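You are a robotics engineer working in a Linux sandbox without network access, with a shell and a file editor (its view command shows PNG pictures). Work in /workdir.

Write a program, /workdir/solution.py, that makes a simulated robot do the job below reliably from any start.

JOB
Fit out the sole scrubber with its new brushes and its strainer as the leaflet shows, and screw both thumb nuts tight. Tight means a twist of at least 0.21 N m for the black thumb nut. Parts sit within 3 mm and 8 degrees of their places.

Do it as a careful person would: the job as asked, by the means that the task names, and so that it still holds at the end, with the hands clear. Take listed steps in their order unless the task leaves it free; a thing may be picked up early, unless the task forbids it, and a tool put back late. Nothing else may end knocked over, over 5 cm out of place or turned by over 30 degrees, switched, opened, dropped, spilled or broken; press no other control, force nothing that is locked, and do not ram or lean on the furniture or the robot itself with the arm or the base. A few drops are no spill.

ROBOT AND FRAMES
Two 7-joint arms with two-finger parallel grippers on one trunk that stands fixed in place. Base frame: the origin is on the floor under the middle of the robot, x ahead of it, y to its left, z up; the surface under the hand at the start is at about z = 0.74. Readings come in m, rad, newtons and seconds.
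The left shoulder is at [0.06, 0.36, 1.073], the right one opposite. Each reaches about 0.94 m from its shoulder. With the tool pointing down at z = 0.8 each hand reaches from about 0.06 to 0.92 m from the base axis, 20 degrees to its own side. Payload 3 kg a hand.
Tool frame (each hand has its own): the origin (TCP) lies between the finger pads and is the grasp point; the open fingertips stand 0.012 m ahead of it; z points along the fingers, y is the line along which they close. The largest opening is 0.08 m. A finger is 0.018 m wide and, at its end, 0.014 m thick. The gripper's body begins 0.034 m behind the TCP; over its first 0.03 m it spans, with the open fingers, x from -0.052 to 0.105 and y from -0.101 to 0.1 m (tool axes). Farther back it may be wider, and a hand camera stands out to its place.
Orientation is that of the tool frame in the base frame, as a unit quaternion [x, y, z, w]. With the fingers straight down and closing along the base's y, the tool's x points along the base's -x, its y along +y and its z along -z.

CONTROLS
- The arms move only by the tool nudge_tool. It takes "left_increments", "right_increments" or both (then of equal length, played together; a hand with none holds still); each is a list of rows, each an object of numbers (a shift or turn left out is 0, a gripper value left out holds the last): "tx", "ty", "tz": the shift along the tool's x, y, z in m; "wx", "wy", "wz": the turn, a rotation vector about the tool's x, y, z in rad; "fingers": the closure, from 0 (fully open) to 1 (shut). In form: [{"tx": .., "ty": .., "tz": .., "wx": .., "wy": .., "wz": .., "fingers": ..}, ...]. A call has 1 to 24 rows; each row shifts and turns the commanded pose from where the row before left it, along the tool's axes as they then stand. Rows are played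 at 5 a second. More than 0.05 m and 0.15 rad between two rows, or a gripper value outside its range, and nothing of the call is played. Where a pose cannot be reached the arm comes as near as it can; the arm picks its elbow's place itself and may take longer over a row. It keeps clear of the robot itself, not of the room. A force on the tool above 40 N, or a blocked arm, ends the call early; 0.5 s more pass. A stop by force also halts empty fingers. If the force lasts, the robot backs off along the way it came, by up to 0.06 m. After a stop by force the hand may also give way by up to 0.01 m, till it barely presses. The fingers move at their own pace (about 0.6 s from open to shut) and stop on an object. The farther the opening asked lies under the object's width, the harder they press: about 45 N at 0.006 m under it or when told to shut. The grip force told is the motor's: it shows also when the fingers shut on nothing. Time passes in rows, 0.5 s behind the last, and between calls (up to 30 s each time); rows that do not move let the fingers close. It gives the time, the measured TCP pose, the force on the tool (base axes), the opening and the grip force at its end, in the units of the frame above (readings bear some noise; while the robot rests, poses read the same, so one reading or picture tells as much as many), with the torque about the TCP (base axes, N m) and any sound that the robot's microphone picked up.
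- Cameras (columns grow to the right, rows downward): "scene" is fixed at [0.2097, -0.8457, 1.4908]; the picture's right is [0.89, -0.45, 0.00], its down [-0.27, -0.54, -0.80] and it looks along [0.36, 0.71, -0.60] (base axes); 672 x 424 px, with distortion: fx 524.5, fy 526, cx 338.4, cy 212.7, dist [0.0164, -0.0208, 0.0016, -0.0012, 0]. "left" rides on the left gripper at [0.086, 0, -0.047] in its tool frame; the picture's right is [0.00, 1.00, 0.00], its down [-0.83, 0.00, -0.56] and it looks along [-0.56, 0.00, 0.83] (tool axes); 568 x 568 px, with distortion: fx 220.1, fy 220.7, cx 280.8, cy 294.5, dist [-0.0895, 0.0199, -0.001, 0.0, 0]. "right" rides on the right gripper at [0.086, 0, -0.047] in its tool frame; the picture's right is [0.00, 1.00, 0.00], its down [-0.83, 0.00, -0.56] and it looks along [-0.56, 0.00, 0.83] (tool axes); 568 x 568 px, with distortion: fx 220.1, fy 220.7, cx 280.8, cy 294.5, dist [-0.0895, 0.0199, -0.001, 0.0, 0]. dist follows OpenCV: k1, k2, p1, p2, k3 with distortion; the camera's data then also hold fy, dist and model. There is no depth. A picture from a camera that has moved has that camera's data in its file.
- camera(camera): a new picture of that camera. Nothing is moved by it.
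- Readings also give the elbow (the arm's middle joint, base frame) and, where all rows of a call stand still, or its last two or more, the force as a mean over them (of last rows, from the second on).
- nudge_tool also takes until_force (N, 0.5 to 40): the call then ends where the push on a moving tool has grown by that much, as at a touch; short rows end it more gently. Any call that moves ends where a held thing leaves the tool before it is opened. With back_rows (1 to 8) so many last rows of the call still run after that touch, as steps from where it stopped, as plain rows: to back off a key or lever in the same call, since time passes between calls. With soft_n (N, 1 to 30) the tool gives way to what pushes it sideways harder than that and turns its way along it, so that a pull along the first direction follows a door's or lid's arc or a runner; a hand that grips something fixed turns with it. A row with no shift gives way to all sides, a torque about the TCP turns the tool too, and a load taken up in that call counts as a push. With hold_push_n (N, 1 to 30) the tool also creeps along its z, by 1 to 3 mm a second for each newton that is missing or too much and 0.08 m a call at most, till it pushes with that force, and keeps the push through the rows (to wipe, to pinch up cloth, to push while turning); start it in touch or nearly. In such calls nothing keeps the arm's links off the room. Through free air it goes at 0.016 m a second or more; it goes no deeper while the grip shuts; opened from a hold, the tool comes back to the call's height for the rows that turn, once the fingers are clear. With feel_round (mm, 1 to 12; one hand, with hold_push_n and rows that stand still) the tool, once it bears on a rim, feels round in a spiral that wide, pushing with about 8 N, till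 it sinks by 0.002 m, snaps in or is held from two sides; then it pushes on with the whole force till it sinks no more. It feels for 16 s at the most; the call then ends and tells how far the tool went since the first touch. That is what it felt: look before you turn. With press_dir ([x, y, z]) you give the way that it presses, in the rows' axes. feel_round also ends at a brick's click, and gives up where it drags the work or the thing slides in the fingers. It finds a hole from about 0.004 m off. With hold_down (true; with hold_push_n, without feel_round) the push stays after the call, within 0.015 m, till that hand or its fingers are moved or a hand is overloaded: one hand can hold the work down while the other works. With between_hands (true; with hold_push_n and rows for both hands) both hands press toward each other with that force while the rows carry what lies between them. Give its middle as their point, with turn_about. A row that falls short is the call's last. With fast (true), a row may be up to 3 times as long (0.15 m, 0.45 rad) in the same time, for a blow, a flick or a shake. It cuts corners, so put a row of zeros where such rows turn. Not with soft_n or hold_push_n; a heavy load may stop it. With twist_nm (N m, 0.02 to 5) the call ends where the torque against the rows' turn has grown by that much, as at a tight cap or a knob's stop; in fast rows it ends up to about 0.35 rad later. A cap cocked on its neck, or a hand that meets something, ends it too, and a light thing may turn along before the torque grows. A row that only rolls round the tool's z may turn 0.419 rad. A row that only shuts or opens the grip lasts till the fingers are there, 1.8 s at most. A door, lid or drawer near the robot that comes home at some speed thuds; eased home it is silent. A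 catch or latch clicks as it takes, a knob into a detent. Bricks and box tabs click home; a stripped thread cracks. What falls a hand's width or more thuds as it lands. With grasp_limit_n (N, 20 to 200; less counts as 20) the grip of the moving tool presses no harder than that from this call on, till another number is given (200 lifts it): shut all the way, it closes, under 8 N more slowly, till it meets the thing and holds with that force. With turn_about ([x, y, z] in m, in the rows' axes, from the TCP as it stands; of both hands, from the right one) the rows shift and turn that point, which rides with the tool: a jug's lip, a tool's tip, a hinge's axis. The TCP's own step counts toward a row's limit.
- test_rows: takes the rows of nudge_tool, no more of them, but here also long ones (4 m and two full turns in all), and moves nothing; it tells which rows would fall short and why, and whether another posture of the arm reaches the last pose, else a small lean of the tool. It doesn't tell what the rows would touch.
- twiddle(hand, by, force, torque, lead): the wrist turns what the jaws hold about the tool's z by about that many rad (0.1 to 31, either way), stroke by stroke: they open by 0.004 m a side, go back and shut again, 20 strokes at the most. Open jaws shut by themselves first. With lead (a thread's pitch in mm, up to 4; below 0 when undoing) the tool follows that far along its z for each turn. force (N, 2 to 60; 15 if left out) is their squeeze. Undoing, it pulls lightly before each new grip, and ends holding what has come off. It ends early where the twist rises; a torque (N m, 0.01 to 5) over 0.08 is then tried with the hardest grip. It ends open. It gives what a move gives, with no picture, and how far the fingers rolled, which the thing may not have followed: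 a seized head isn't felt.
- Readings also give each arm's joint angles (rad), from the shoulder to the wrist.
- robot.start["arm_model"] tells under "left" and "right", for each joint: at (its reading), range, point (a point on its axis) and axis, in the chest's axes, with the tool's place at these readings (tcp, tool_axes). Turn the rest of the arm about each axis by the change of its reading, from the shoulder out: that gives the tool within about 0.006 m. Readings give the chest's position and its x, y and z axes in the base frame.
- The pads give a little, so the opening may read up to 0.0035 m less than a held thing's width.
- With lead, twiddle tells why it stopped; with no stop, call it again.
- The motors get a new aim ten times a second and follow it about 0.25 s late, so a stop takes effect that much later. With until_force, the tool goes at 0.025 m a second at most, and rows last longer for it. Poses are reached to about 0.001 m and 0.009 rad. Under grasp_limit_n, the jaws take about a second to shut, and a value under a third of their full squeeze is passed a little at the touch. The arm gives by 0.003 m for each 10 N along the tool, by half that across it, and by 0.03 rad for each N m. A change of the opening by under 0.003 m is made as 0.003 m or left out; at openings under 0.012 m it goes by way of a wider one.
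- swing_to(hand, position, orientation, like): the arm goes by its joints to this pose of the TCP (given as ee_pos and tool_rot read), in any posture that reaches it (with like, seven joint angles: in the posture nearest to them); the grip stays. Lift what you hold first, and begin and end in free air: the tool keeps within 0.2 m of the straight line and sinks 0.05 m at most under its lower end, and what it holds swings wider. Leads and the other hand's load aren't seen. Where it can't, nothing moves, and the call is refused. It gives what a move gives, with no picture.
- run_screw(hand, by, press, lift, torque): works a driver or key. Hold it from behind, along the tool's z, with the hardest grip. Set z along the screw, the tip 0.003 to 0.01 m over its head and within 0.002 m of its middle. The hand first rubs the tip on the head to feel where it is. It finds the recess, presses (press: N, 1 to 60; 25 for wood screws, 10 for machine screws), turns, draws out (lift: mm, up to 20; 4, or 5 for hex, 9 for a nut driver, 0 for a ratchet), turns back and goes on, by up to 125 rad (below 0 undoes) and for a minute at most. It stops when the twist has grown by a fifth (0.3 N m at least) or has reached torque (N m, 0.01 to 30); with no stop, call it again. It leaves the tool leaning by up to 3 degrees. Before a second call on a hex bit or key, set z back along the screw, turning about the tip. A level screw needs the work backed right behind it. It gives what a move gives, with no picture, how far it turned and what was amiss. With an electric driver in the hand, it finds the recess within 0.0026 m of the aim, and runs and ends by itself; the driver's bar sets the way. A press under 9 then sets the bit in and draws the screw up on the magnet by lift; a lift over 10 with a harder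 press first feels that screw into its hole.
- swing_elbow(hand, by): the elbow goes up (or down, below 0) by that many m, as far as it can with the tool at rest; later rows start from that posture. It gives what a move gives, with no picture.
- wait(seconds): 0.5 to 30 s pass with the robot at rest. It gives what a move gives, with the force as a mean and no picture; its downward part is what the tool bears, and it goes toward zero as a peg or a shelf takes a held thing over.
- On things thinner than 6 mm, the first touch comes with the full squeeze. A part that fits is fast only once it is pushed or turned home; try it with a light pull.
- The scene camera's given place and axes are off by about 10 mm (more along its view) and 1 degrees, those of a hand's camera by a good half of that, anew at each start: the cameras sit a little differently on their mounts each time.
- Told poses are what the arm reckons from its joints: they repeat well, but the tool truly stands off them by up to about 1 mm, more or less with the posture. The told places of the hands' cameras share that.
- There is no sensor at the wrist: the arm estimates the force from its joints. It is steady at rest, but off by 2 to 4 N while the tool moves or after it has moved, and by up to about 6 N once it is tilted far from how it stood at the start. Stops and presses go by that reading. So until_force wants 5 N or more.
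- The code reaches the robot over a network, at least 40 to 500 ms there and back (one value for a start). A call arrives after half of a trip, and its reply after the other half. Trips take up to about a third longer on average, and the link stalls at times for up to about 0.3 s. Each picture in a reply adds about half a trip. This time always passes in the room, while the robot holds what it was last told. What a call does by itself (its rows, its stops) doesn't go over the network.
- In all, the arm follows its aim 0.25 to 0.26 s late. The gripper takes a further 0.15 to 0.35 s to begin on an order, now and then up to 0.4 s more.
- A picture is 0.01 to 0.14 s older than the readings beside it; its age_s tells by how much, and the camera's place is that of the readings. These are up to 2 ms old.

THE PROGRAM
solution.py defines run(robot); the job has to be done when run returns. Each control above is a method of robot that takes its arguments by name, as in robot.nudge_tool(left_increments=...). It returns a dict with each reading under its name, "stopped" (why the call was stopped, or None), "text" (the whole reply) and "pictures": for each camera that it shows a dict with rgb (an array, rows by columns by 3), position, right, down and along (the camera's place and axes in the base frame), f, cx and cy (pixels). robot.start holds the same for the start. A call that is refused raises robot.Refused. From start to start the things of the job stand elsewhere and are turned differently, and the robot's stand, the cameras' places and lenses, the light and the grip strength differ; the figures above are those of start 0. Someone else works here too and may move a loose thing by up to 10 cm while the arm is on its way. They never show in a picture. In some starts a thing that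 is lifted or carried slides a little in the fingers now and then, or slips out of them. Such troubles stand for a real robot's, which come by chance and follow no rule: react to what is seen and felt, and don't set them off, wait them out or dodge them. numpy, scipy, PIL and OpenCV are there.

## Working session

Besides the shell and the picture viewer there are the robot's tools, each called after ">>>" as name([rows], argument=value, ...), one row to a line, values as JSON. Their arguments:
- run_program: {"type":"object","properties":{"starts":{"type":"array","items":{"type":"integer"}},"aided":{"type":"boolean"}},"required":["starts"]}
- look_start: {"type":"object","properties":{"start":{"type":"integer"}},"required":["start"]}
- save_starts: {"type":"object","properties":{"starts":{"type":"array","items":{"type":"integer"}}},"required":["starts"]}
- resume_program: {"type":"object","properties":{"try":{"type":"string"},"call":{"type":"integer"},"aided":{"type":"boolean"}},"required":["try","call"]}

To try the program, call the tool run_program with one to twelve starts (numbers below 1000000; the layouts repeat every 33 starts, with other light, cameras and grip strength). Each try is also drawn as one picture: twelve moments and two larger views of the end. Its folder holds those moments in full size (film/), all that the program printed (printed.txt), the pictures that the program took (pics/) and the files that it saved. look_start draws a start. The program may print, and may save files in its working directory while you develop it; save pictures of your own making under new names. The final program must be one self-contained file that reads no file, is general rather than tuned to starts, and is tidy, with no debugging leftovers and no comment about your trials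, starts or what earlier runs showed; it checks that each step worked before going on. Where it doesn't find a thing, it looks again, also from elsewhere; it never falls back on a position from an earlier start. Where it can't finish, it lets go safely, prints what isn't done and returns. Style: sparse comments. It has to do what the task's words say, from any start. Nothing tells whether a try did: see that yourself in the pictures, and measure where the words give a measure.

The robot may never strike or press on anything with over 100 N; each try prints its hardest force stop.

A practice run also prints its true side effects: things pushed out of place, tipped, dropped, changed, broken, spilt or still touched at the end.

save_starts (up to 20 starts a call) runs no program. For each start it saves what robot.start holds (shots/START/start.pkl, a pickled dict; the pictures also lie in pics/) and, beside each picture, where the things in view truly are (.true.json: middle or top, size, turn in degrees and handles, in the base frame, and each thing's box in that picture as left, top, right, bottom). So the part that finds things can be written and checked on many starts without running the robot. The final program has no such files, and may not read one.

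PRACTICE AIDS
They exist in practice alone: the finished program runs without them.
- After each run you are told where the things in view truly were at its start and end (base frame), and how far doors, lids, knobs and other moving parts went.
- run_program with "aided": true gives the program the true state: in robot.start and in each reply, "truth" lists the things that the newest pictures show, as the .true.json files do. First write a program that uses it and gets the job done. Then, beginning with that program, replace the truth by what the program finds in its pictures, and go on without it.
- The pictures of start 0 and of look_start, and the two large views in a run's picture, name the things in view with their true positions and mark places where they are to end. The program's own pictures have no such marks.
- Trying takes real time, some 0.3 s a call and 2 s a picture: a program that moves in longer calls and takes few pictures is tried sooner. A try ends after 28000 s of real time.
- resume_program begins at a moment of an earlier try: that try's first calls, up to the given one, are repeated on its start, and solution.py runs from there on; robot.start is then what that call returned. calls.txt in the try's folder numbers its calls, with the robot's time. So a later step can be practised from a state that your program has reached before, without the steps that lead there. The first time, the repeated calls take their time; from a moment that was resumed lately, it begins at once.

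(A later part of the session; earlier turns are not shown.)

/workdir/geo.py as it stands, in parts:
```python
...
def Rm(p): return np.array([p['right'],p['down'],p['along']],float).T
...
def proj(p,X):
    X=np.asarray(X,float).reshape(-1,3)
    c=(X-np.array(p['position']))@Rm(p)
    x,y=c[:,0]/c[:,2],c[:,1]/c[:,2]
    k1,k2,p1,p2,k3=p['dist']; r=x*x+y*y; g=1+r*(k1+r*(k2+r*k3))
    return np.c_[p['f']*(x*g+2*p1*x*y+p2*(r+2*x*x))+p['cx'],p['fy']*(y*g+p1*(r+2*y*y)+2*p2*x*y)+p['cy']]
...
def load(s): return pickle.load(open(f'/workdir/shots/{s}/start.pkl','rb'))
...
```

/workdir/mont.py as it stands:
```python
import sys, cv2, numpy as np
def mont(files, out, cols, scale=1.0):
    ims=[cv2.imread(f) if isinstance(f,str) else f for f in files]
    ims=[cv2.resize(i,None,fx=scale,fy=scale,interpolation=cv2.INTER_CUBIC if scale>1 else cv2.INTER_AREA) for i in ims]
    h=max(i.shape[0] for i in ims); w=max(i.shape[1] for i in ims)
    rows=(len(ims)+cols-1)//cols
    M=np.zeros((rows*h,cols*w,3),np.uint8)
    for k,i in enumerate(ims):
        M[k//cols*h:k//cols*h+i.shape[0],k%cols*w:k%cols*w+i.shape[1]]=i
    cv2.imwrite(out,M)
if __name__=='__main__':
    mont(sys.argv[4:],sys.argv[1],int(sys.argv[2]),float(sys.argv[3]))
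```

View /workdir/v/a.png

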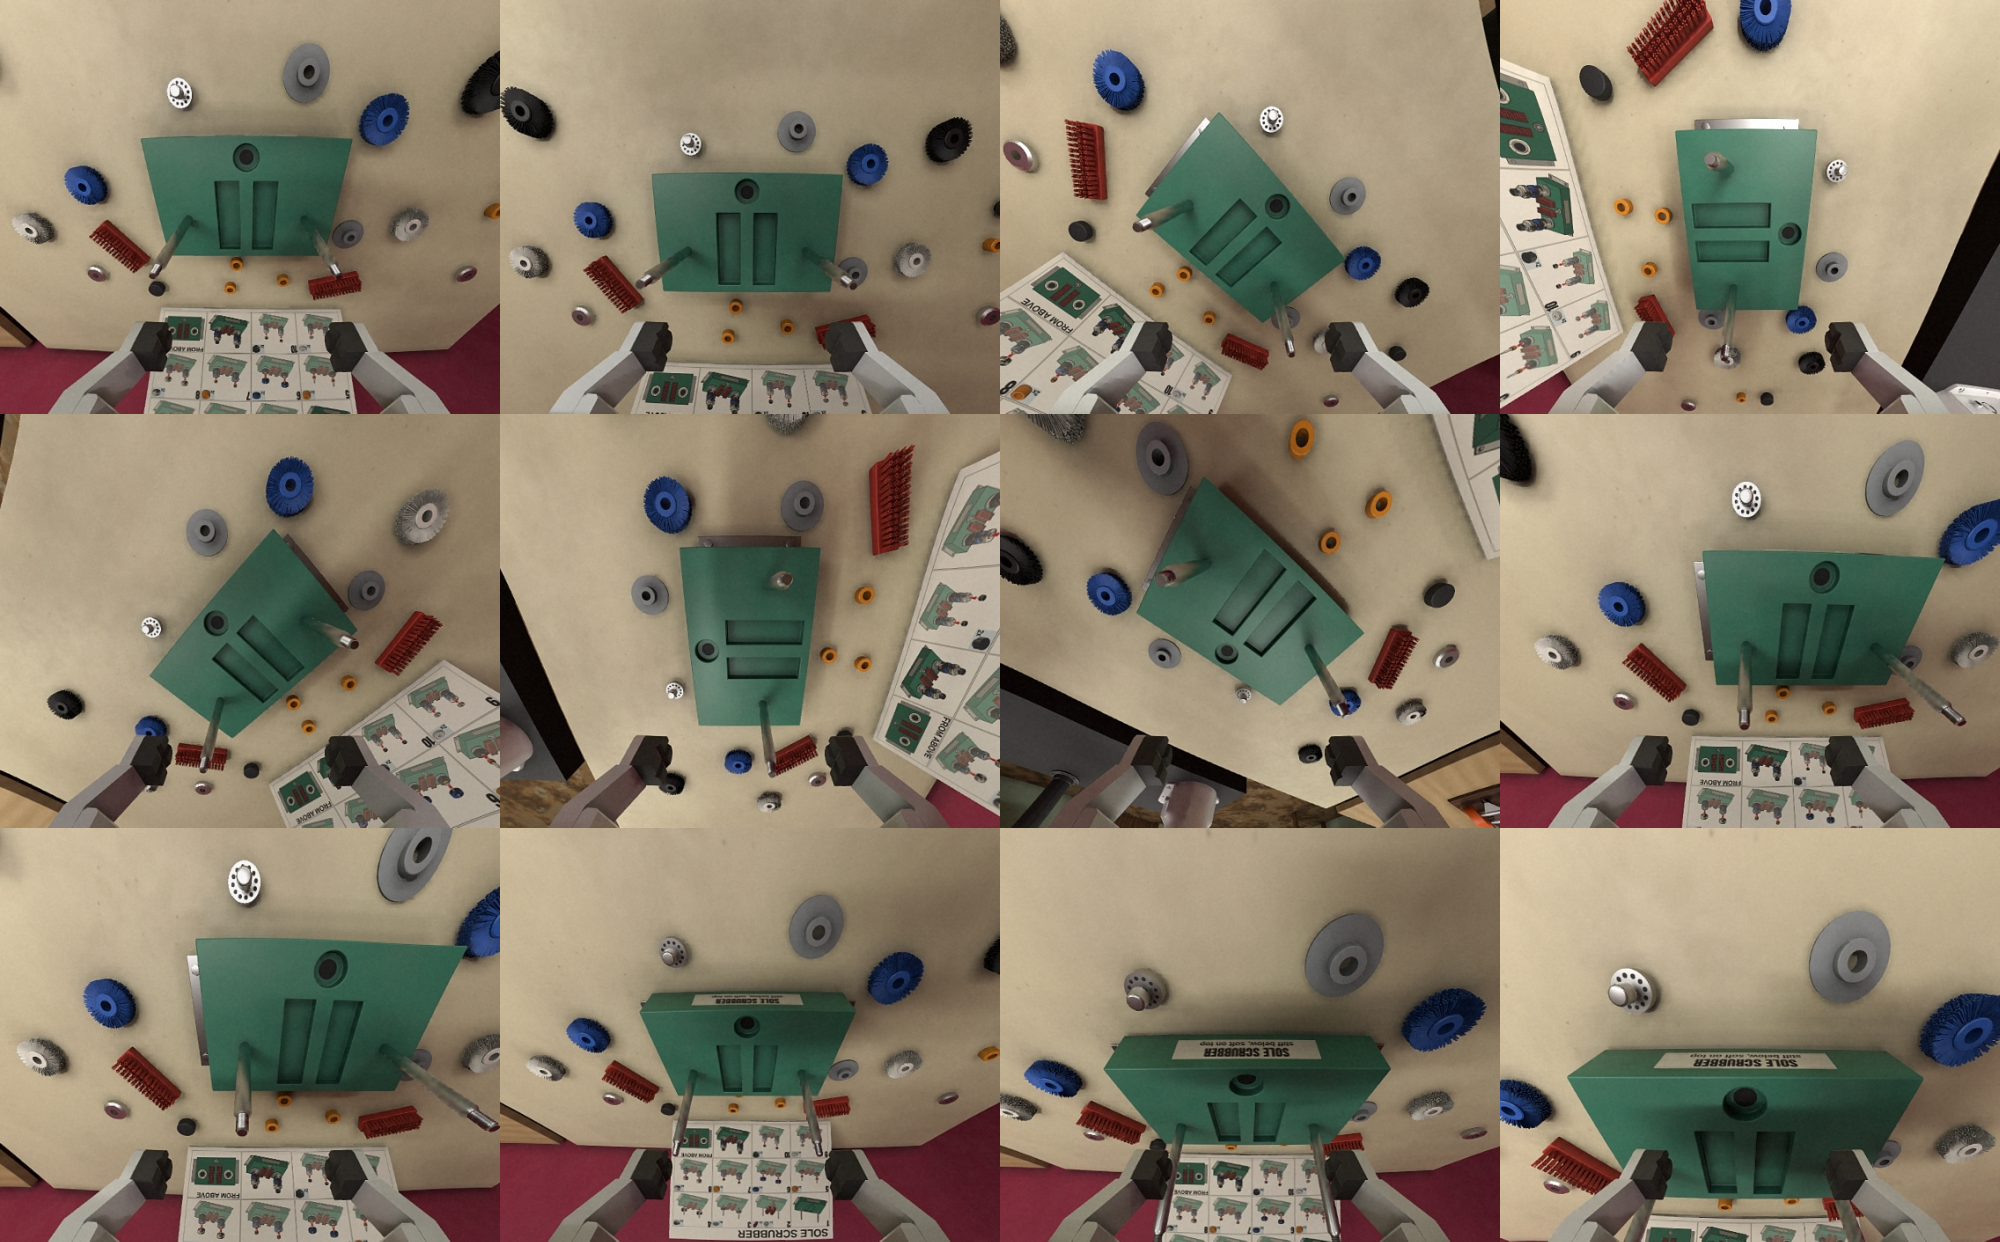

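View /workdir/v/b.png

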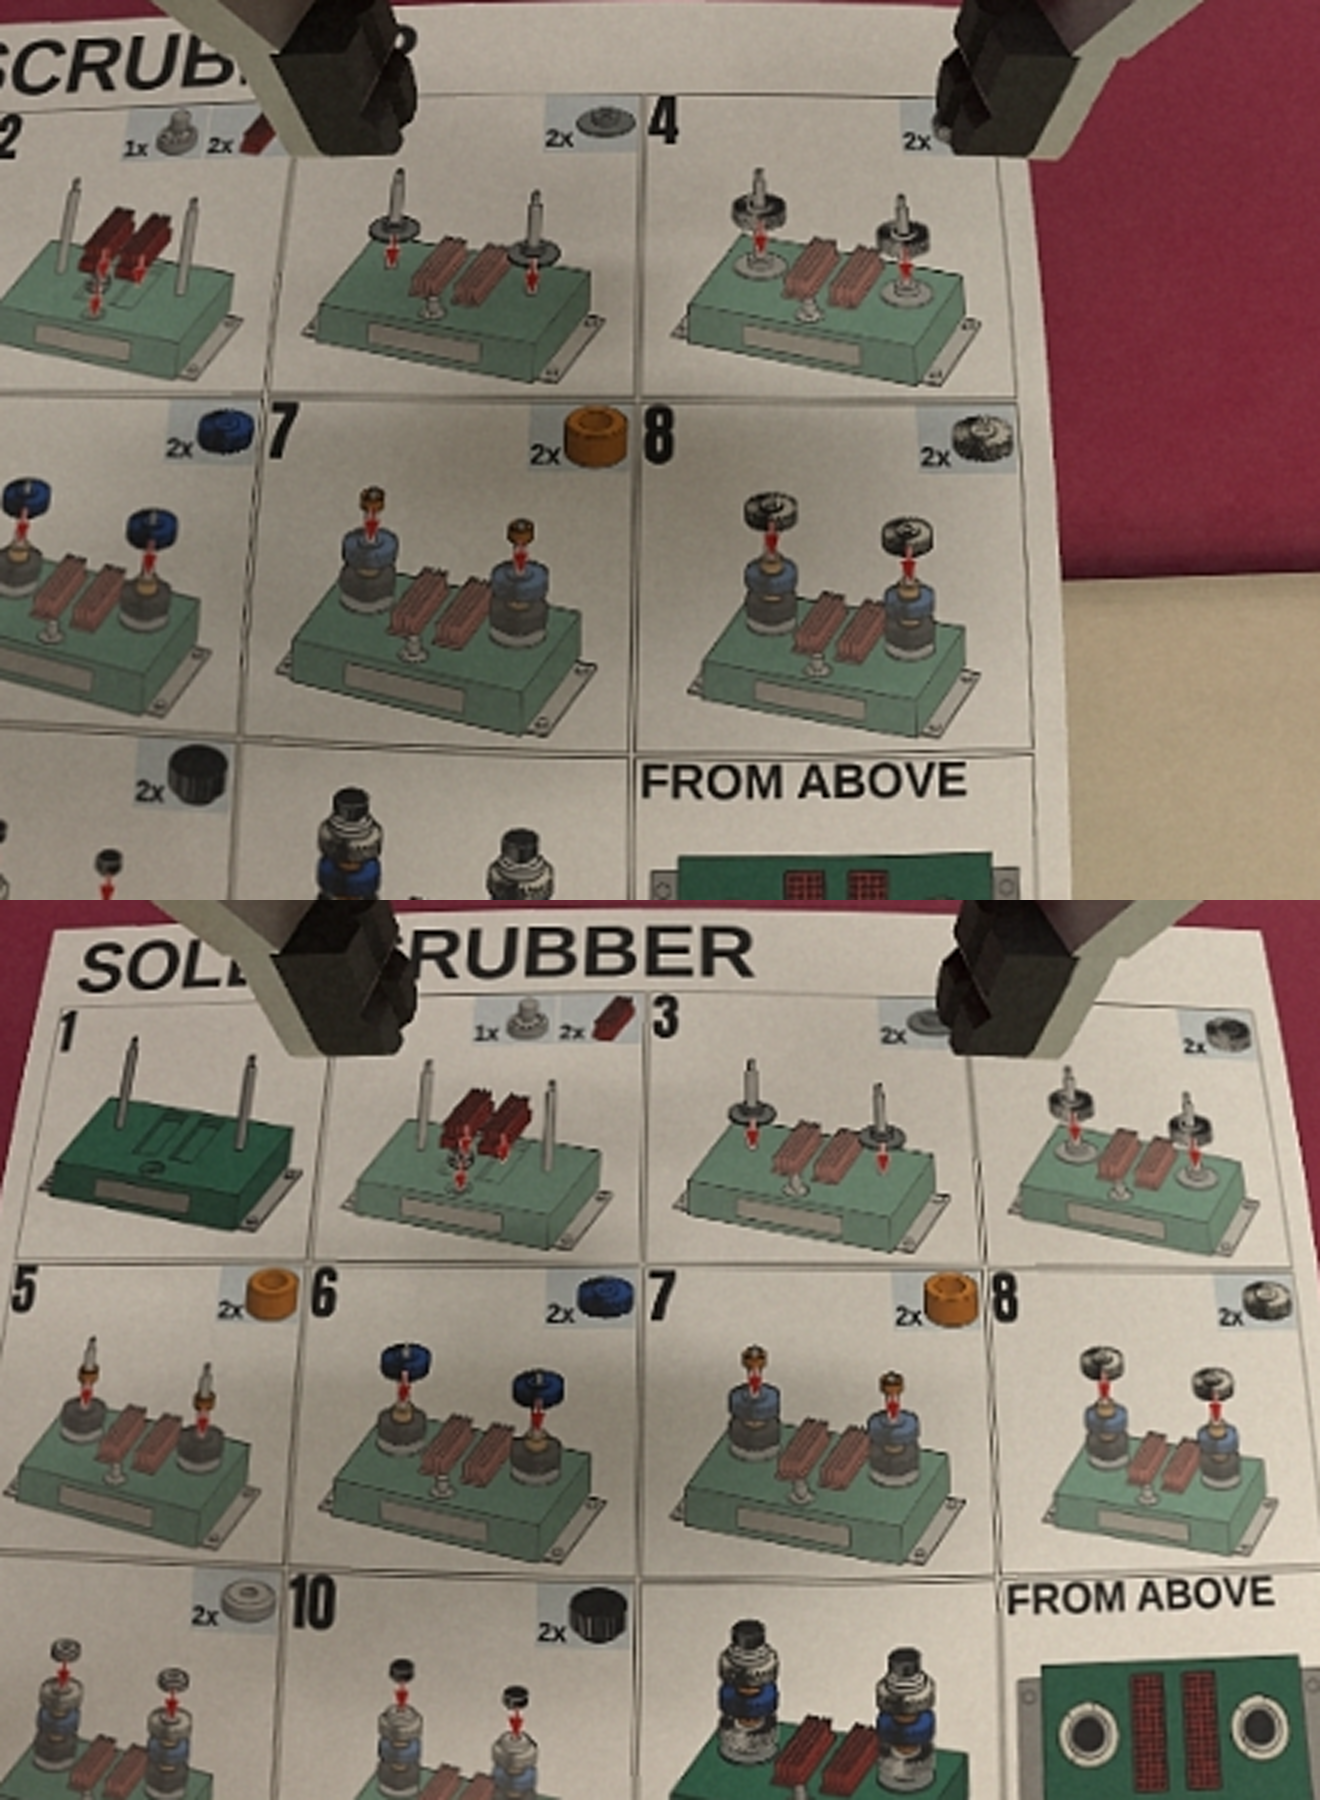

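View /workdir/v/c.png

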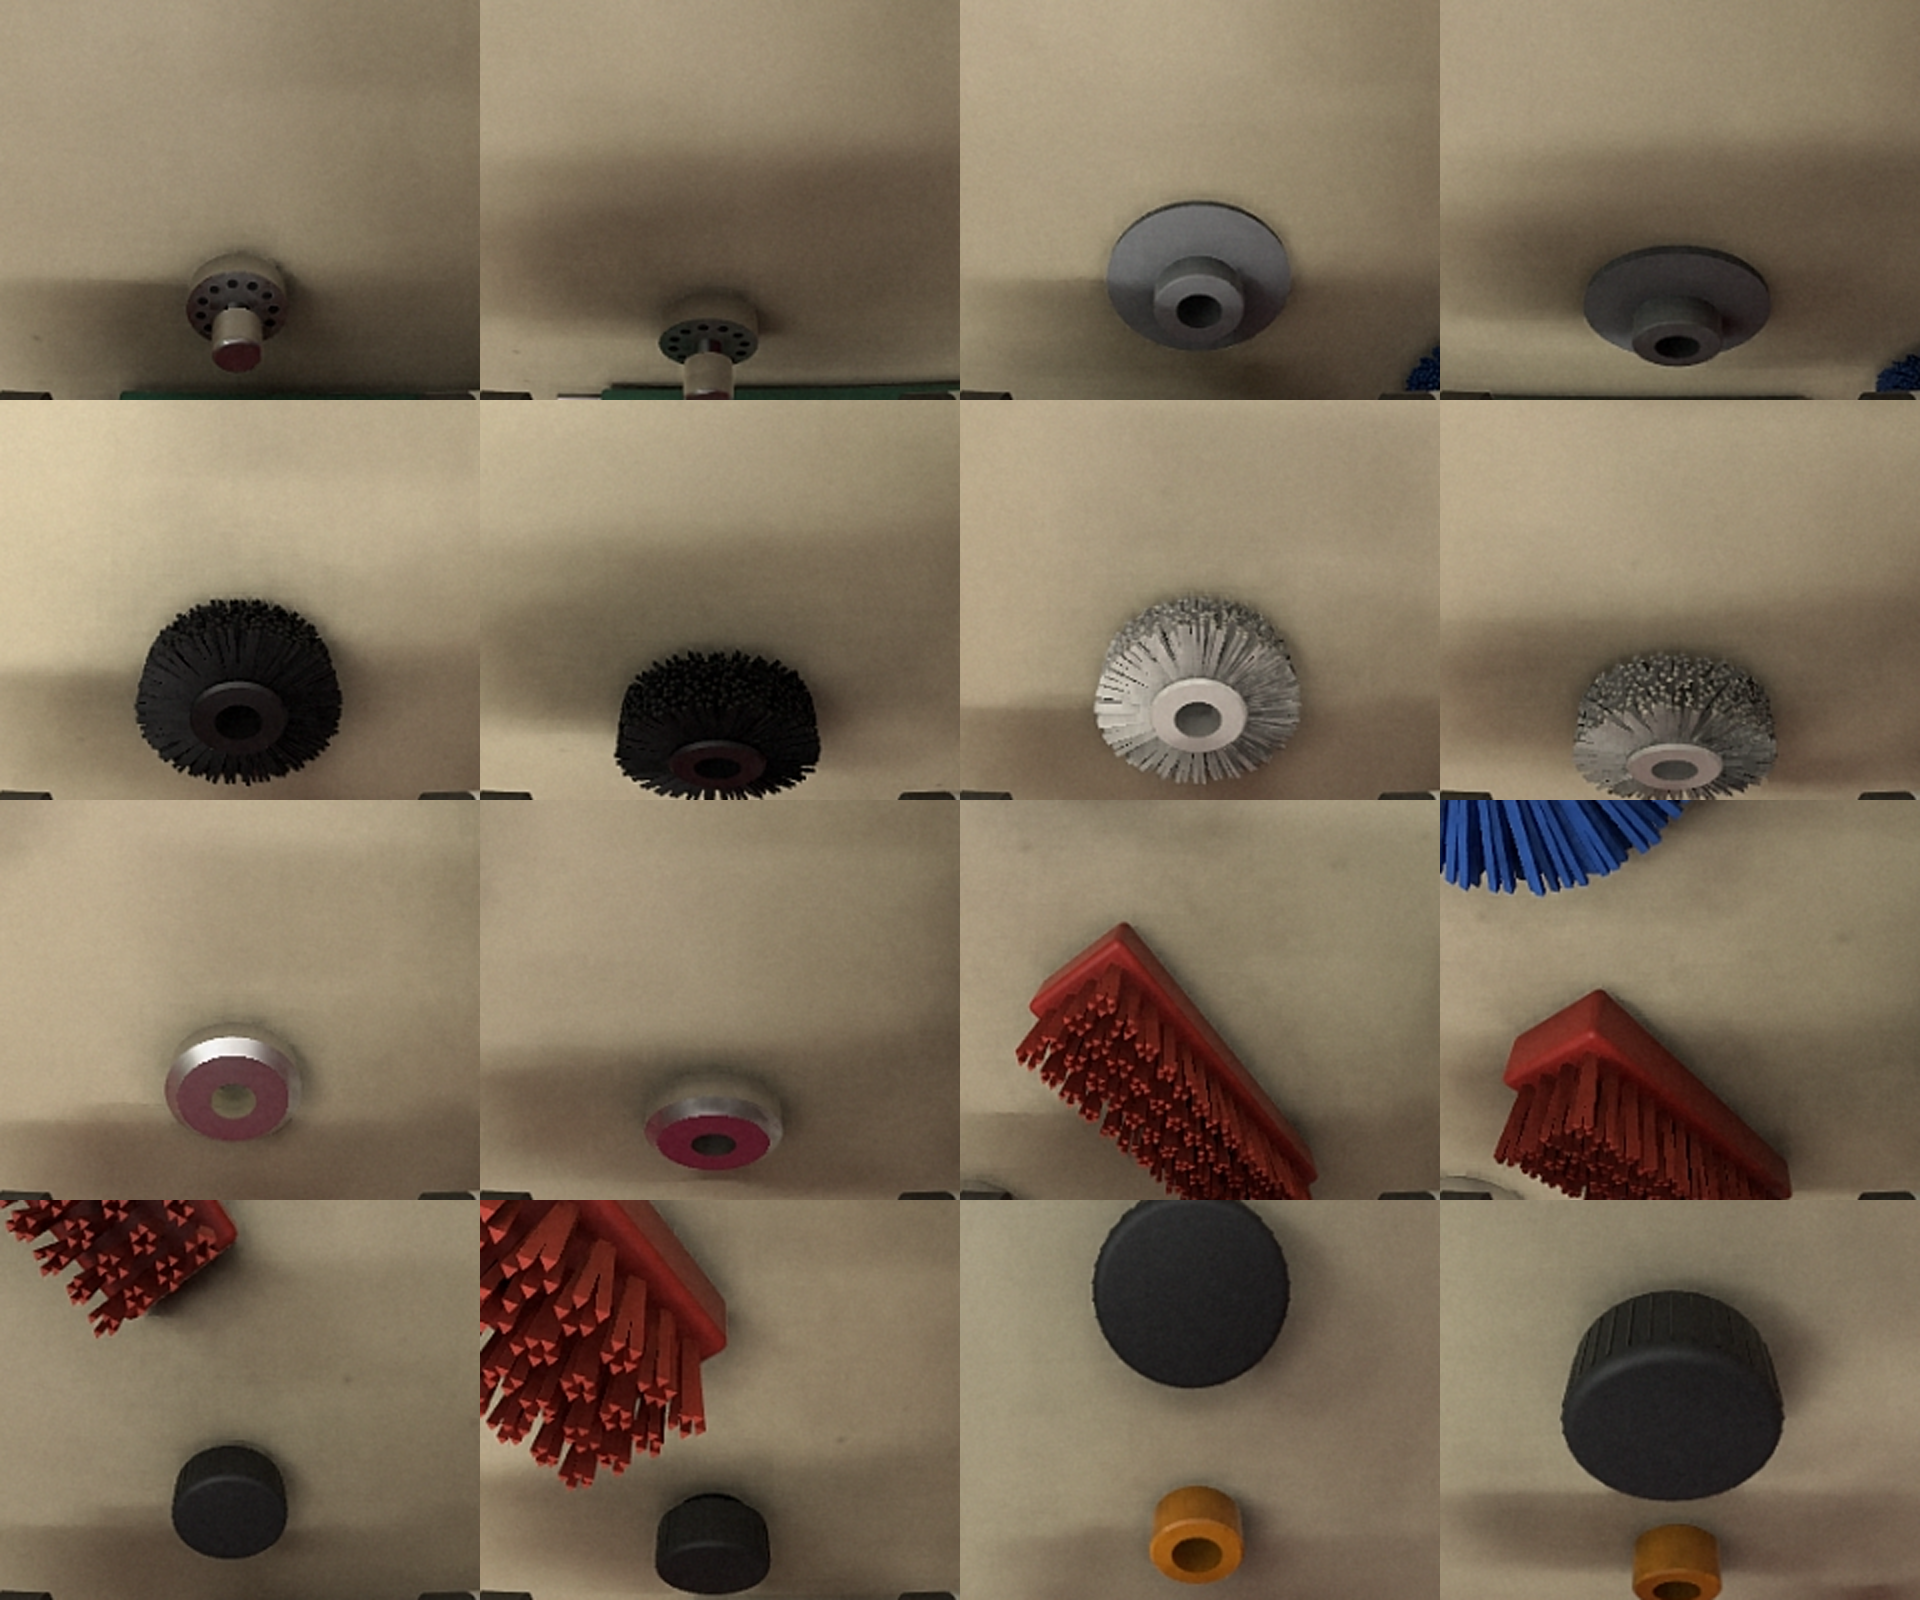

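```bash
cd /workdir && cat > cal0.py <<'E'
from geo import *
from scipy.spatial.transform import Rotation as Rot
from scipy.optimize import least_squares
from scipy.ndimage import map_coordinates, gaussian_filter1d
import sys
def corr(p,m):
    q=dict(p); R=Rm(p); u,_,vt=np.linalg.svd(R); R=u@vt
    R2=R@Rot.from_rotvec(m[3:6]).as_matrix()
    q['position']=np.array(p['position'])+R@m[:3]; q['right'],q['down'],q['along']=R2.T
    return q
def green(p):
    im=p['rgb'].astype(float); return im[...,1]-im[...,0]
def boxedges(b,cam):
    x,y,z,yaw,a,w,h=b
    C=np.array([[-a,-w],[a,-w],[a,w],[-a,w]])/2@np.array([[np.cos(yaw),np.sin(yaw)],[-np.sin(yaw),np.cos(yaw)]])+[x,y]
    return C
def samples(b,cam):
    C=boxedges(b,cam); out=[]
    for i in range(4):
        A,B=C[i],C[(i+1)%4]; d=B-A; n=np.array([d[1],-d[0]])/np.linalg.norm(d)
        if (cam[:2]-A)@n<-0.01:
            for t in np.linspace(0.06,0.94,30): out.append((i,t))
    return np.array(out)
def pts(b,S,dt=0):
    C=boxedges(b,None); i=S[:,0].astype(int); t=S[:,1:2]+dt
    return np.c_[C[i]*(1-t)+C[(i+1)%4]*t,np.full(len(S),b[2])]
def measure(p,G,b,rng):
    S=samples(b,p['position']); u=proj(p,pts(b,S)); t=proj(p,pts(b,S,0.01))-u; t/=np.linalg.norm(t,axis=1)[:,None]
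    n=np.c_[t[:,1],-t[:,0]]
    c=proj(p,[b[:3]]); n*=np.sign(((u-c)*n).sum(1))[:,None]
    s=np.arange(-rng,rng+.01,0.25)
    P=u[:,None]+n[:,None]*s[None,:,None]
    v=sum(map_coordinates(G,[P[...,1]+k*t[:,1:2],P[...,0]+k*t[:,0:1]],order=1,mode='nearest') for k in(-1.5,-.5,.5,1.5))/4
    g=-gaussian_filter1d(v,4,axis=1,order=1)*4
    k=g[:,1:-1].argmax(1)+1; r=np.arange(len(k)); a,m,c=g[r,k-1],g[r,k],g[r,k+1]
    off=s[k]+0.25*0.5*(a-c)/(a-2*m+c-1e-9)
    ok=(m>6)&(u.min(1)>5)&(u[:,0]<562)&(u[:,1]<360)&(k>1)&(k<len(s)-2)
    return S[ok],(u+n*off[:,None])[ok],n[ok]
if __name__=='__main__':
    P=[pickle.load(open('runs/004_start1/B%02d.pkl'%i,'rb')) for i in range(12)]
    G=[green(p) for p in P]
    x=np.r_[np.zeros(6),0.612,-0.148,0.797,0,0.17,0.26,0.057,0]
    for rng in (25,12,6,4,4):
        M=[measure(corr(p,x),g,x[6:13],rng) for p,g in zip(P,G)]
        def res(x): return np.concatenate([((proj(corr(p,x),pts(x[6:13],S))-u)*n).sum(1)+x[13] for p,(S,u,n) in zip(P,M)]+[[x[12]-0.057]])
        r=least_squares(res,x,loss='soft_l1',f_scale=0.3,x_scale=0.001); x=r.x
        print(np.round(x,5),np.sqrt(np.mean(r.fun**2)),np.median(abs(r.fun)))
    for p,(S,u,n) in zip(P,M):
        def res1(d):
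            q=corr(p,x); q['position']=q['position']+d
            return np.r_[((proj(q,pts(x[6:13],S))-u)*n).sum(1)+x[13],d*10]
        r=least_squares(res1,np.zeros(3),loss='soft_l1',f_scale=0.3); print(len(S),np.round(r.x*1000,2),np.median(abs(r.fun)))
    np.save('cal1.npy',x)
    print([ (np.round(p['R'].T@(p['position']-p['tcp']),4),np.round(p['R'].T@p['along'],4)) for p in P])
E
python3 cal0.py
```

```text
[-3.0000e-04  1.7400e-03  1.8800e-03 -3.6300e-03 -1.3400e-03 -1.9100e-03
  6.1558e-01 -1.4984e-01  7.8928e-01  1.4000e-04  1.6354e-01  2.4878e-01
  5.7000e-02  2.1253e-01] 3.4531155595083036 0.1016555791794787
[-2.3000e-04  1.3200e-03  1.9500e-03 -5.3700e-03 -1.8900e-03 -8.4000e-04
  6.1559e-01 -1.4987e-01  7.8952e-01 -7.0000e-04  1.6317e-01  2.4827e-01
  5.7000e-02  2.6956e-01] 0.3871812793617526 0.10108902167540246
[-2.3000e-04  1.3000e-03  1.9600e-03 -5.4100e-03 -1.9100e-03 -8.1000e-04
  6.1559e-01 -1.4987e-01  7.8950e-01 -7.5000e-04  1.6314e-01  2.4824e-01
  5.7000e-02  2.8391e-01] 0.21068443752011345 0.10112181686031552
[-2.3000e-04  1.3100e-03  1.9700e-03 -5.3900e-03 -1.8900e-03 -8.3000e-04
  6.1559e-01 -1.4987e-01  7.8950e-01 -7.3000e-04  1.6313e-01  2.4824e-01
  5.7000e-02  2.8465e-01] 0.1710864268685391 0.10047438349471738
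[-2.3000e-04  1.3100e-03  1.9700e-03 -5.3900e-03 -1.8900e-03 -8.3000e-04
  6.1559e-01 -1.4987e-01  7.8950e-01 -7.3000e-04  1.6313e-01  2.4824e-01
  5.7000e-02  2.8464e-01] 0.17108212709149995 0.10047400942598791
84 [-0.07  0.27  0.22] 0.04649127255399449
111 [0.01 0.22 0.02] 0.05935305639882575
111 [-0.01  0.04  0.09] 0.05181434402840068
117 [0.06 0.16 0.21] 0.058048195380717454
110 [-0.06  0.08 -0.19] 0.05057921704353152
117 [ 0.03  0.08 -0.2 ] 0.047081527692186514
116 [ 0.05 -0.15 -0.04] 0.06462191235392564
83 [-0.03  0.07 -0.25] 0.07106049359171654
114 [-0.02 -0.04  0.04] 0.0712736263490869
86 [-0.26 -0.21  0.31] 0.04646069407952674
86 [-0.5  -0.29  0.08] 0.054519648040692176
24 [ 0.81 -0.38  0.02] 0.03452238353989551
[(array([ 0.0856, -0.0003, -0.0472]), array([-0.5619,  0.0013,  0.8272])), (array([ 0.0851, -0.0001, -0.0471]), array([-0.562 , -0.0019,  0.8272])), (array([ 0.0852,  0.0001, -0.0479]), array([-0.5619, -0.0026,  0.8271])), (array([ 0.0854,  0.0004, -0.0478]), array([-0.5632, -0.0024,  0.8263])), (array([ 0.0855,  0.0004, -0.0476]), array([-5.622e-01, -4.000e-04,  8.270e-01])), (array([ 0.0859,  0.0003, -0.0475]), array([-5.635e-01, -6.000e-04,  8.261e-01])), (array([ 0.0862,  0.0007, -0.0474]), array([-0.5642,  0.    ,  0.8256])), (array([ 0.0852,  0.0007, -0.0475]), array([-0.562 , -0.0035,  0.8272])), (array([ 0.0857, -0.0001, -0.0471]), array([-0.565 , -0.0009,  0.8252])), (array([ 0.0851,  0.0001, -0.0475]), array([-0.5626, -0.0013,  0.8268])), (array([ 0.0857, -0.    , -0.0474]), array([-5.628e-01, -2.000e-04,  8.266e-01])), (array([ 0.0857,  0.0004, -0.0476]), array([-0.5634, -0.0012,  0.8263]))]
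```

```bash
cd /workdir && cat > rect.py <<'E'
from cal0 import *
from mont import mont
def rectify(p,O,U,V,ur,vr,res):
    u=np.arange(ur[0],ur[1],res); v=np.arange(vr[0],vr[1],res)
    X=np.array(O)+u[None,:,None]*np.array(U)+v[:,None,None]*np.array(V)
    uv=proj(p,X.reshape(-1,3)).reshape(len(v),len(u),2).astype(np.float32)
    return cv2.remap(p['rgb'][:,:,::-1].copy(),uv[...,0],uv[...,1],cv2.INTER_CUBIC)
def grid(im,ur,vr,res,step,gain=1):
    im=np.clip(im*gain,0,255).astype(np.uint8); o=im.copy()
    for k in range(int(np.ceil(ur[0]/step)),int(ur[1]/step)+1):
        c=int(round((k*step-ur[0])/res)); cv2.line(o,(c,0),(c,9999),(255,255,0),1); cv2.putText(im,str(round(k*step*1000)),(c+2,12),0,0.4,(0,255,255))
    for k in range(int(np.ceil(vr[0]/step)),int(vr[1]/step)+1):
        c=int(round((k*step-vr[0])/res)); cv2.line(o,(0,c),(9999,c),(255,255,0),1); cv2.putText(im,str(round(k*step*1000)),(2,c-2),0,0.4,(0,255,255))
    return cv2.addWeighted(im,0.75,o,0.25,0)
x=np.load('cal1.npy')
L=lambda n: corr(pickle.load(open(f'runs/004_start1/{n}.pkl','rb')),x)
if __name__=='__main__':
    O=x[6:9]
    ims=[grid(rectify(L(n),O,[0,1,0],[1,0,0],(-.05,.05),(-.09,.08),0.0002),(-.05,.05),(-.09,.08),0.0002,0.01,1.6) for n in('B01','B03','B05','B08')]
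    mont(ims,'v/a.png',4)
    ims=[]
    for n,uv in [('B08',[(275,342),(562,343)]),('B07',[(279,349),(523,346)]),('B00',[(175,315),(382,312)]),('B01',[(161,323),(399,322)])]:
        pass
    print(tri([(L('B08'),(275,340)),(L('B00'),(175,314)),(L('B03'),(243,181)),(L('B05'),(307,405))])-O)
    ims=[]
    for n in ('B08','B07','B09','B10'):
        ims.append(grid(rectify(L(n),O+[0.02,-0.085,0],[0,1,0],[0,0,-1],(-.02,.02),(-.15,.01),0.0002),(-.02,.02),(-.15,.01),0.0002,0.01,1.3))
    for n in ('B03','B05'):
        ims.append(grid(rectify(L(n),O+[0.02,0.085*(1 if n=='B03' else -1),0],[1,0,0],[0,0,-1],(-.02,.02),(-.15,.01),0.0002),(-.02,.02),(-.15,.01),0.0002,0.01,1.3))
    mont(ims,'v/b.png',6)
E
python3 rect.py
```

```text
[ 0.01881924 -0.0811313   0.12547984]
```

View /workdir/v/a.png

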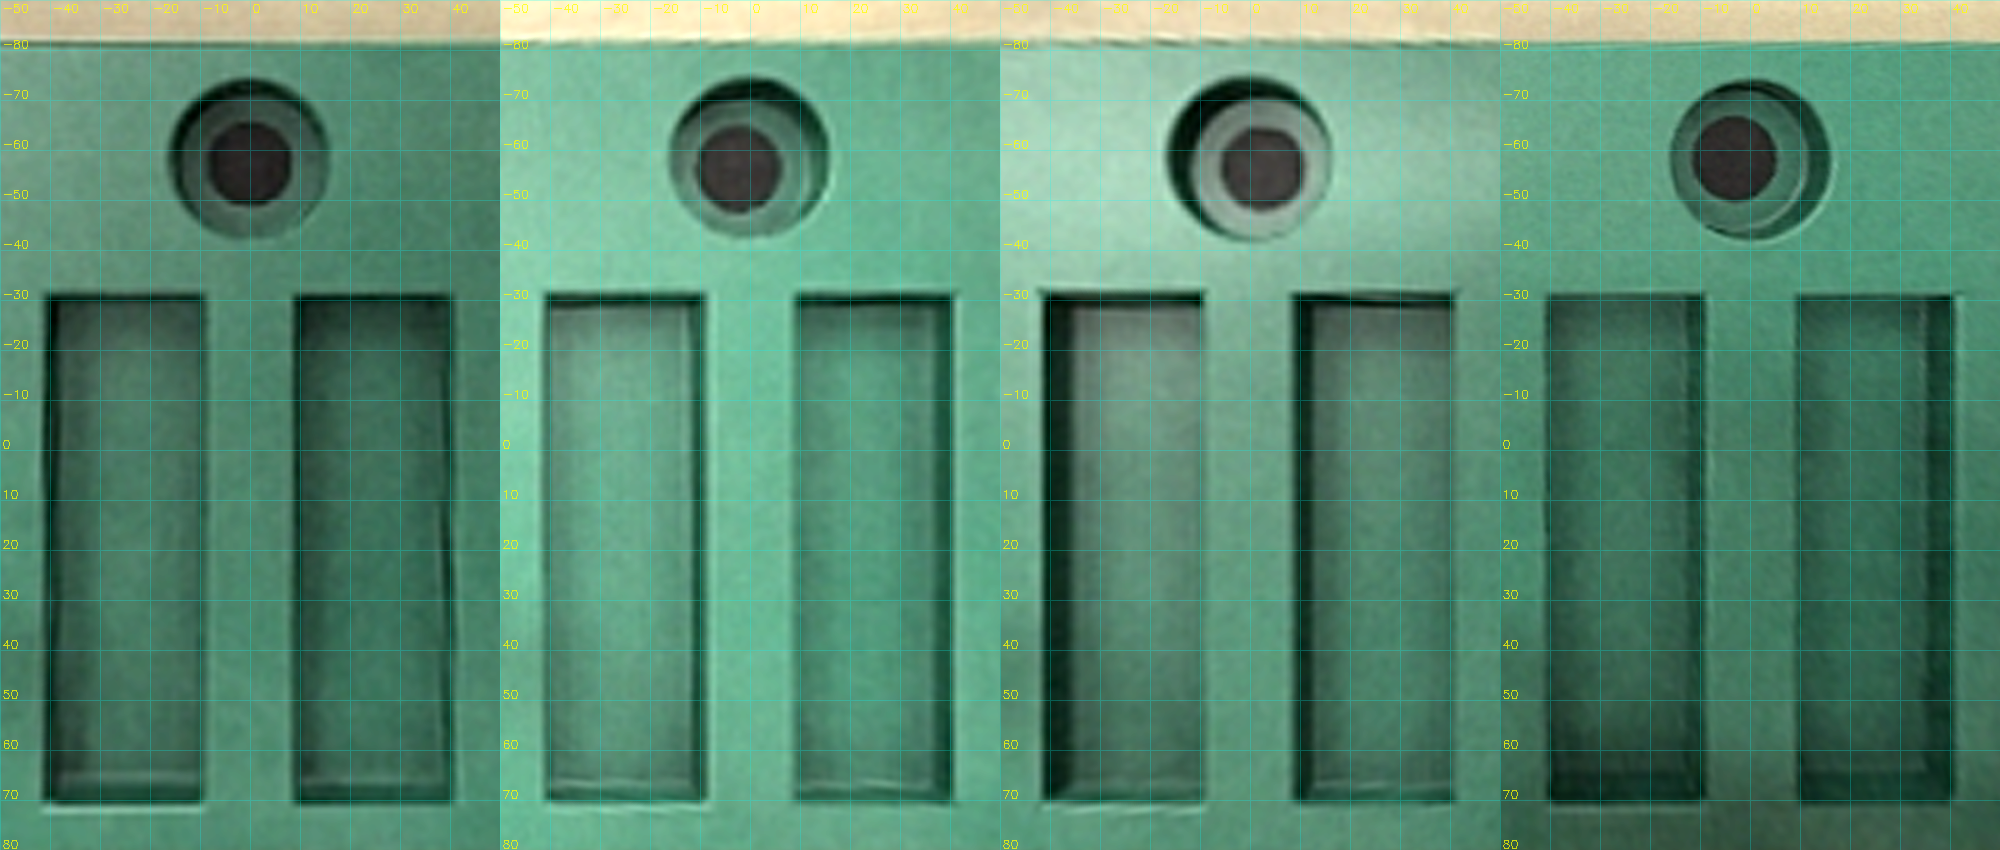

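View /workdir/v/b.png

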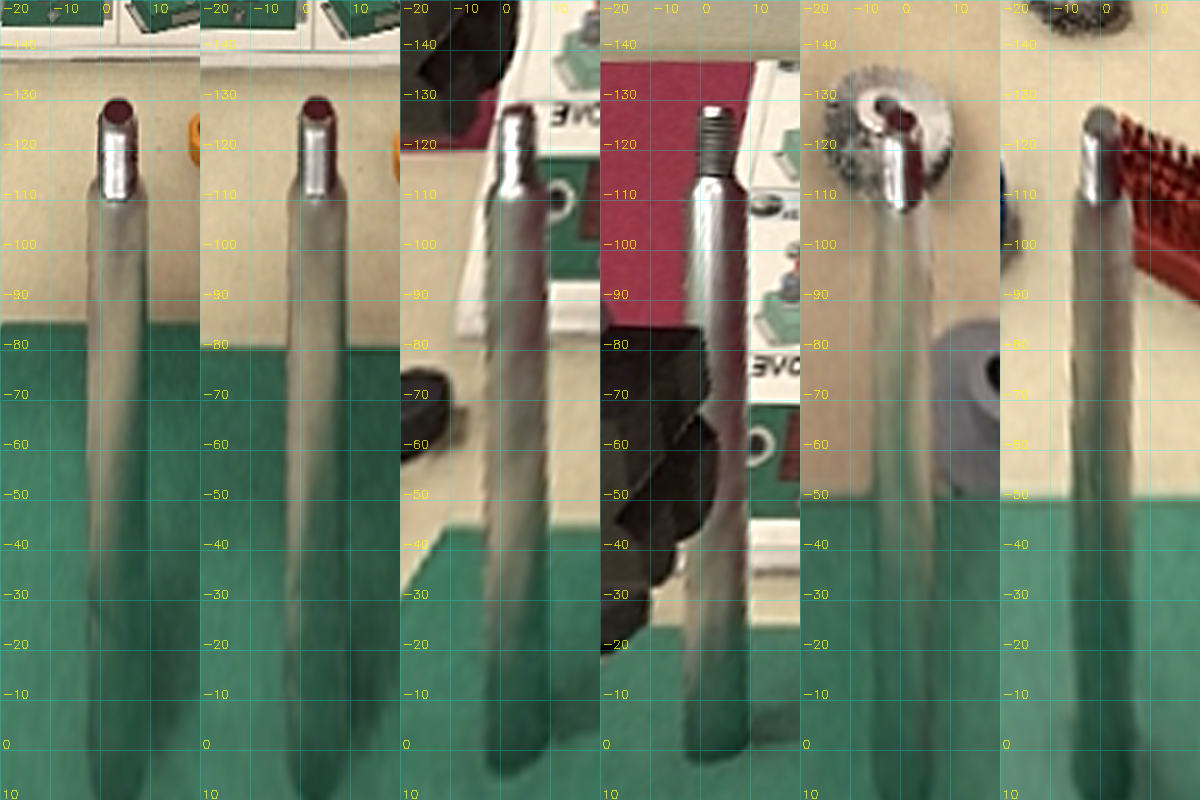

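```bash
cd /workdir && cat > m2.py <<'E'
from rect import *
def circ(c,r,z):
    a=np.linspace(0,2*np.pi,73); return np.c_[c[0]+r*np.cos(a),c[1]+r*np.sin(a),np.full(73,z)]
def show(n,c,circles,S=6,half=52,gain=1.5):
    p=L(n); u=proj(p,[[c[0],c[1],0.75]])[0].astype(int)
    im=p['rgb'][u[1]-half:u[1]+half,u[0]-half:u[0]+half,::-1]
    im=cv2.resize(np.clip(im*gain,0,255).astype(np.uint8),None,fx=S,fy=S,interpolation=cv2.INTER_CUBIC)
    for r,z in circles:
        for q in (proj(p,circ(c,r/1000,0.7395+z/1000))-u+half+0.5)*S-0.5: cv2.circle(im,tuple(int(v*16) for v in q),8,(0,255,0),-1,cv2.LINE_AA,4)
    return im
if __name__=='__main__':
    print('strainer',tri([(L('strainer1'),(165+237/2,170+355/2)),(L('strainer0'),(0,0))][:1]+[(L('B11'),(146,194))]+[(L('B10'),(158,194))]))
    print('disc',tri([(L('disc1'),(165+(1199-960)/2,170+311/2)),(L('disc2'),(165+(1676-1440)/2,170+346/2)),(L('B11'),(404,152))]))
    ims=[]
    for n,c,cs in [('strainer',(0.4875,-0.2285),[(15,0),(15,10),(6.5,16),(6.5,30)]),('disc',(0.467,-0.078),[(28,0),(28,3),(12,3),(12,14),(6.5,14)]),('flange',(0.772,-0.464),[(20,0),(20,8),(16,12),(6.5,12)]),('nut',(0.808,-0.338),[(11,0),(16,4),(16,20)]),('white',(0.665,-0.538),[(28,0),(28,20),(13,20),(6.5,20)])]:
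        ims+=[show(n+k,c,cs,S=4,half=60) for k in '12']
    mont(ims,'v/a.png',4)
E
python3 m2.py
python3 -c "
import json,numpy as np
D=[]
for s in range(33):
    T={}
    for c in ['scene','left','right']:
        for t in json.load(open(f'shots/{s}/pics/000_{c}.true.json'))['things']: T[(t['name'],tuple(t['centre']))]=t
    d=sorted([(round(min(np.hypot(k[1][0]-.06,k[1][1]-.36),np.hypot(k[1][0]-.06,k[1][1]+.36)),3),k[0][:5],k[1][:2]) for k in T])[::-1]
    P=np.array([k[1][:2] for k in T]); dd=np.linalg.norm(P[:,None]-P[None],axis=2)+np.eye(len(P))
    print(s,len(T),d[:3],round(dd.min(),3),set(t['tilt'] for t in T.values()),set(tuple(t['foot_top_z'])[0] for t in T.values()))
"
```

```text
strainer [ 0.48943619 -0.22984459  0.76193084]
disc [ 0.46827607 -0.0774137   0.75336004]
0 16 [(np.float64(0.841), 'black', (0.899, -0.299)), (np.float64(0.84), 'blue ', (0.897, -0.425)), (np.float64(0.773), 'red s', (0.794, -0.119))] 0.098 {0} {0.74}
1 16 [(np.float64(0.803), 'red s', (0.792, 0.03)), (np.float64(0.779), 'orang', (0.785, -0.076)), (np.float64(0.766), 'orang', (0.806, -0.184))] 0.065 {0} {0.74}
2 16 [(np.float64(0.779), 'red s', (0.761, -0.021)), (np.float64(0.776), 'clamp', (0.795, 0.111)), (np.float64(0.759), 'white', (0.806, -0.5))] 0.089 {0} {0.74}
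3 16 [(np.float64(0.798), 'black', (0.847, 0.494)), (np.float64(0.782), 'blue ', (0.841, 0.401)), (np.float64(0.767), 'orang', (0.754, -0.033))] 0.083 {0} {0.74}
4 16 [(np.float64(0.746), 'blue ', (0.778, 0.156)), (np.float64(0.705), 'red s', (0.762, 0.292)), (np.float64(0.7), 'clamp', (0.744, -0.211))] 0.067 {0} {0.74}
5 16 [(np.float64(0.789), 'blue ', (0.764, -0.003)), (np.float64(0.71), 'clamp', (0.762, -0.255)), (np.float64(0.679), 'black', (0.725, 0.225))] 0.077 {0} {0.74}
6 16 [(np.float64(0.821), 'blue ', (0.866, -0.516)), (np.float64(0.802), 'red s', (0.849, 0.214)), (np.float64(0.789), 'splas', (0.823, -0.158))] 0.083 {0} {0.74}
7 16 [(np.float64(0.843), 'white', (0.893, 0.23)), (np.float64(0.75), 'orang', (0.787, 0.175)), (np.float64(0.714), 'splas', (0.765, -0.244))] 0.088 {0} {0.74}
8 16 [(np.float64(0.8), 'blue ', (0.859, -0.323)), (np.float64(0.769), 'blue ', (0.829, 0.354)), (np.float64(0.731), 'orang', (0.754, 0.129))] 0.074 {0} {0.74}
9 16 [(np.float64(0.865), 'clamp', (0.924, -0.41)), (np.float64(0.779), 'splas', (0.799, -0.115)), (np.float64(0.775), 'red s', (0.808, 0.159))] 0.088 {0} {0.74}
10 16 [(np.float64(0.835), 'orang', (0.827, -0.029)), (np.float64(0.822), 'clamp', (0.882, 0.341)), (np.float64(0.788), 'clamp', (0.8, -0.088))] 0.065 {0} {0.74}
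11 16 [(np.float64(0.778), 'red s', (0.836, -0.311)), (np.float64(0.756), 'orang', (0.795, 0.181)), (np.float64(0.754), 'orang', (0.804, 0.238))] 0.058 {0} {0.74}
12 16 [(np.float64(0.868), 'white', (0.918, -0.228)), (np.float64(0.776), 'red s', (0.759, -0.023)), (np.float64(0.753), 'clamp', (0.784, -0.154))] 0.078 {0} {0.74}
13 16 [(np.float64(0.821), 'orang', (0.84, -0.104)), (np.float64(0.799), 'red s', (0.776, -0.005)), (np.float64(0.706), 'red s', (0.746, -0.192))] 0.091 {0} {0.74}
14 16 [(np.float64(0.818), 'black', (0.846, -0.135)), (np.float64(0.792), 'red s', (0.772, -0.013)), (np.float64(0.774), 'blue ', (0.812, 0.545))] 0.07 {0} {0.74}
15 16 [(np.float64(0.84), 'red s', (0.889, 0.494)), (np.float64(0.825), 'blue ', (0.884, 0.404)), (np.float64(0.812), 'black', (0.859, -0.216))] 0.079 {0} {0.74}
16 16 [(np.float64(0.856), 'orang', (0.914, 0.305)), (np.float64(0.755), 'red s', (0.782, -0.14)), (np.float64(0.728), 'splas', (0.787, -0.315))] 0.081 {0} {0.74}
17 16 [(np.float64(0.8), 'black', (0.859, 0.389)), (np.float64(0.768), 'red s', (0.759, -0.042)), (np.float64(0.75), 'red s', (0.758, 0.086))] 0.07 {0} {0.74}
18 16 [(np.float64(0.79), 'white', (0.769, 0.011)), (np.float64(0.78), 'clamp', (0.823, 0.522)), (np.float64(0.774), 'orang', (0.832, 0.3))] 0.088 {0} {0.74}
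19 16 [(np.float64(0.809), 'white', (0.866, 0.425)), (np.float64(0.784), 'white', (0.831, -0.219)), (np.float64(0.78), 'orang', (0.753, -0.001))] 0.071 {0} {0.74}
20 16 [(np.float64(0.853), 'blue ', (0.847, 0.032)), (np.float64(0.819), 'clamp', (0.852, 0.15)), (np.float64(0.804), 'black', (0.864, 0.358))] 0.063 {0} {0.74}
21 16 [(np.float64(0.847), 'orang', (0.904, -0.287)), (np.float64(0.821), 'splas', (0.807, 0.02)), (np.float64(0.798), 'orang', (0.857, 0.313))] 0.067 {0} {0.74}
22 16 [(np.float64(0.813), 'white', (0.871, -0.421)), (np.float64(0.762), 'orang', (0.756, -0.05)), (np.float64(0.76), 'red s', (0.803, -0.519))] 0.073 {0} {0.74}
23 16 [(np.float64(0.829), 'splas', (0.886, 0.427)), (np.float64(0.782), 'red s', (0.755, -0.002)), (np.float64(0.76), 'orang', (0.811, 0.474))] 0.083 {0} {0.74}
24 16 [(np.float64(0.808), 'red s', (0.815, 0.073)), (np.float64(0.753), 'orang', (0.797, 0.515)), (np.float64(0.746), 'orang', (0.748, 0.072))] 0.067 {0} {0.74}
25 16 [(np.float64(0.769), 'splas', (0.766, 0.054)), (np.float64(0.743), 'orang', (0.727, -0.032)), (np.float64(0.712), 'blue ', (0.751, 0.19))] 0.077 {0} {0.74}
26 16 [(np.float64(0.789), 'black', (0.809, -0.112)), (np.float64(0.787), 'blue ', (0.773, -0.028)), (np.float64(0.752), 'red s', (0.781, 0.145))] 0.091 {0} {0.74}
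27 16 [(np.float64(0.865), 'black', (0.898, -0.146)), (np.float64(0.782), 'orang', (0.757, 0.005)), (np.float64(0.726), 'red s', (0.783, -0.297))] 0.1 {0} {0.74}
28 16 [(np.float64(0.853), 'orang', (0.913, 0.35)), (np.float64(0.786), 'blue ', (0.845, -0.404)), (np.float64(0.783), 'orang', (0.82, 0.171))] 0.082 {0} {0.74}
29 16 [(np.float64(0.74), 'black', (0.797, -0.421)), (np.float64(0.723), 'orang', (0.781, 0.417)), (np.float64(0.709), 'orang', (0.746, 0.181))] 0.097 {0} {0.74}
30 16 [(np.float64(0.858), 'orang', (0.918, 0.378)), (np.float64(0.785), 'clamp', (0.84, -0.268)), (np.float64(0.732), 'black', (0.792, -0.386))] 0.091 {0} {0.74}
31 16 [(np.float64(0.853), 'red s', (0.911, -0.306)), (np.float64(0.842), 'orang', (0.834, -0.029)), (np.float64(0.834), 'orang', (0.88, -0.207))] 0.089 {0} {0.74}
32 16 [(np.float64(0.844), 'white', (0.887, -0.191)), (np.float64(0.762), 'blue ', (0.821, 0.392)), (np.float64(0.712), 'orang', (0.737, 0.579))] 0.091 {0} {0.74}
```

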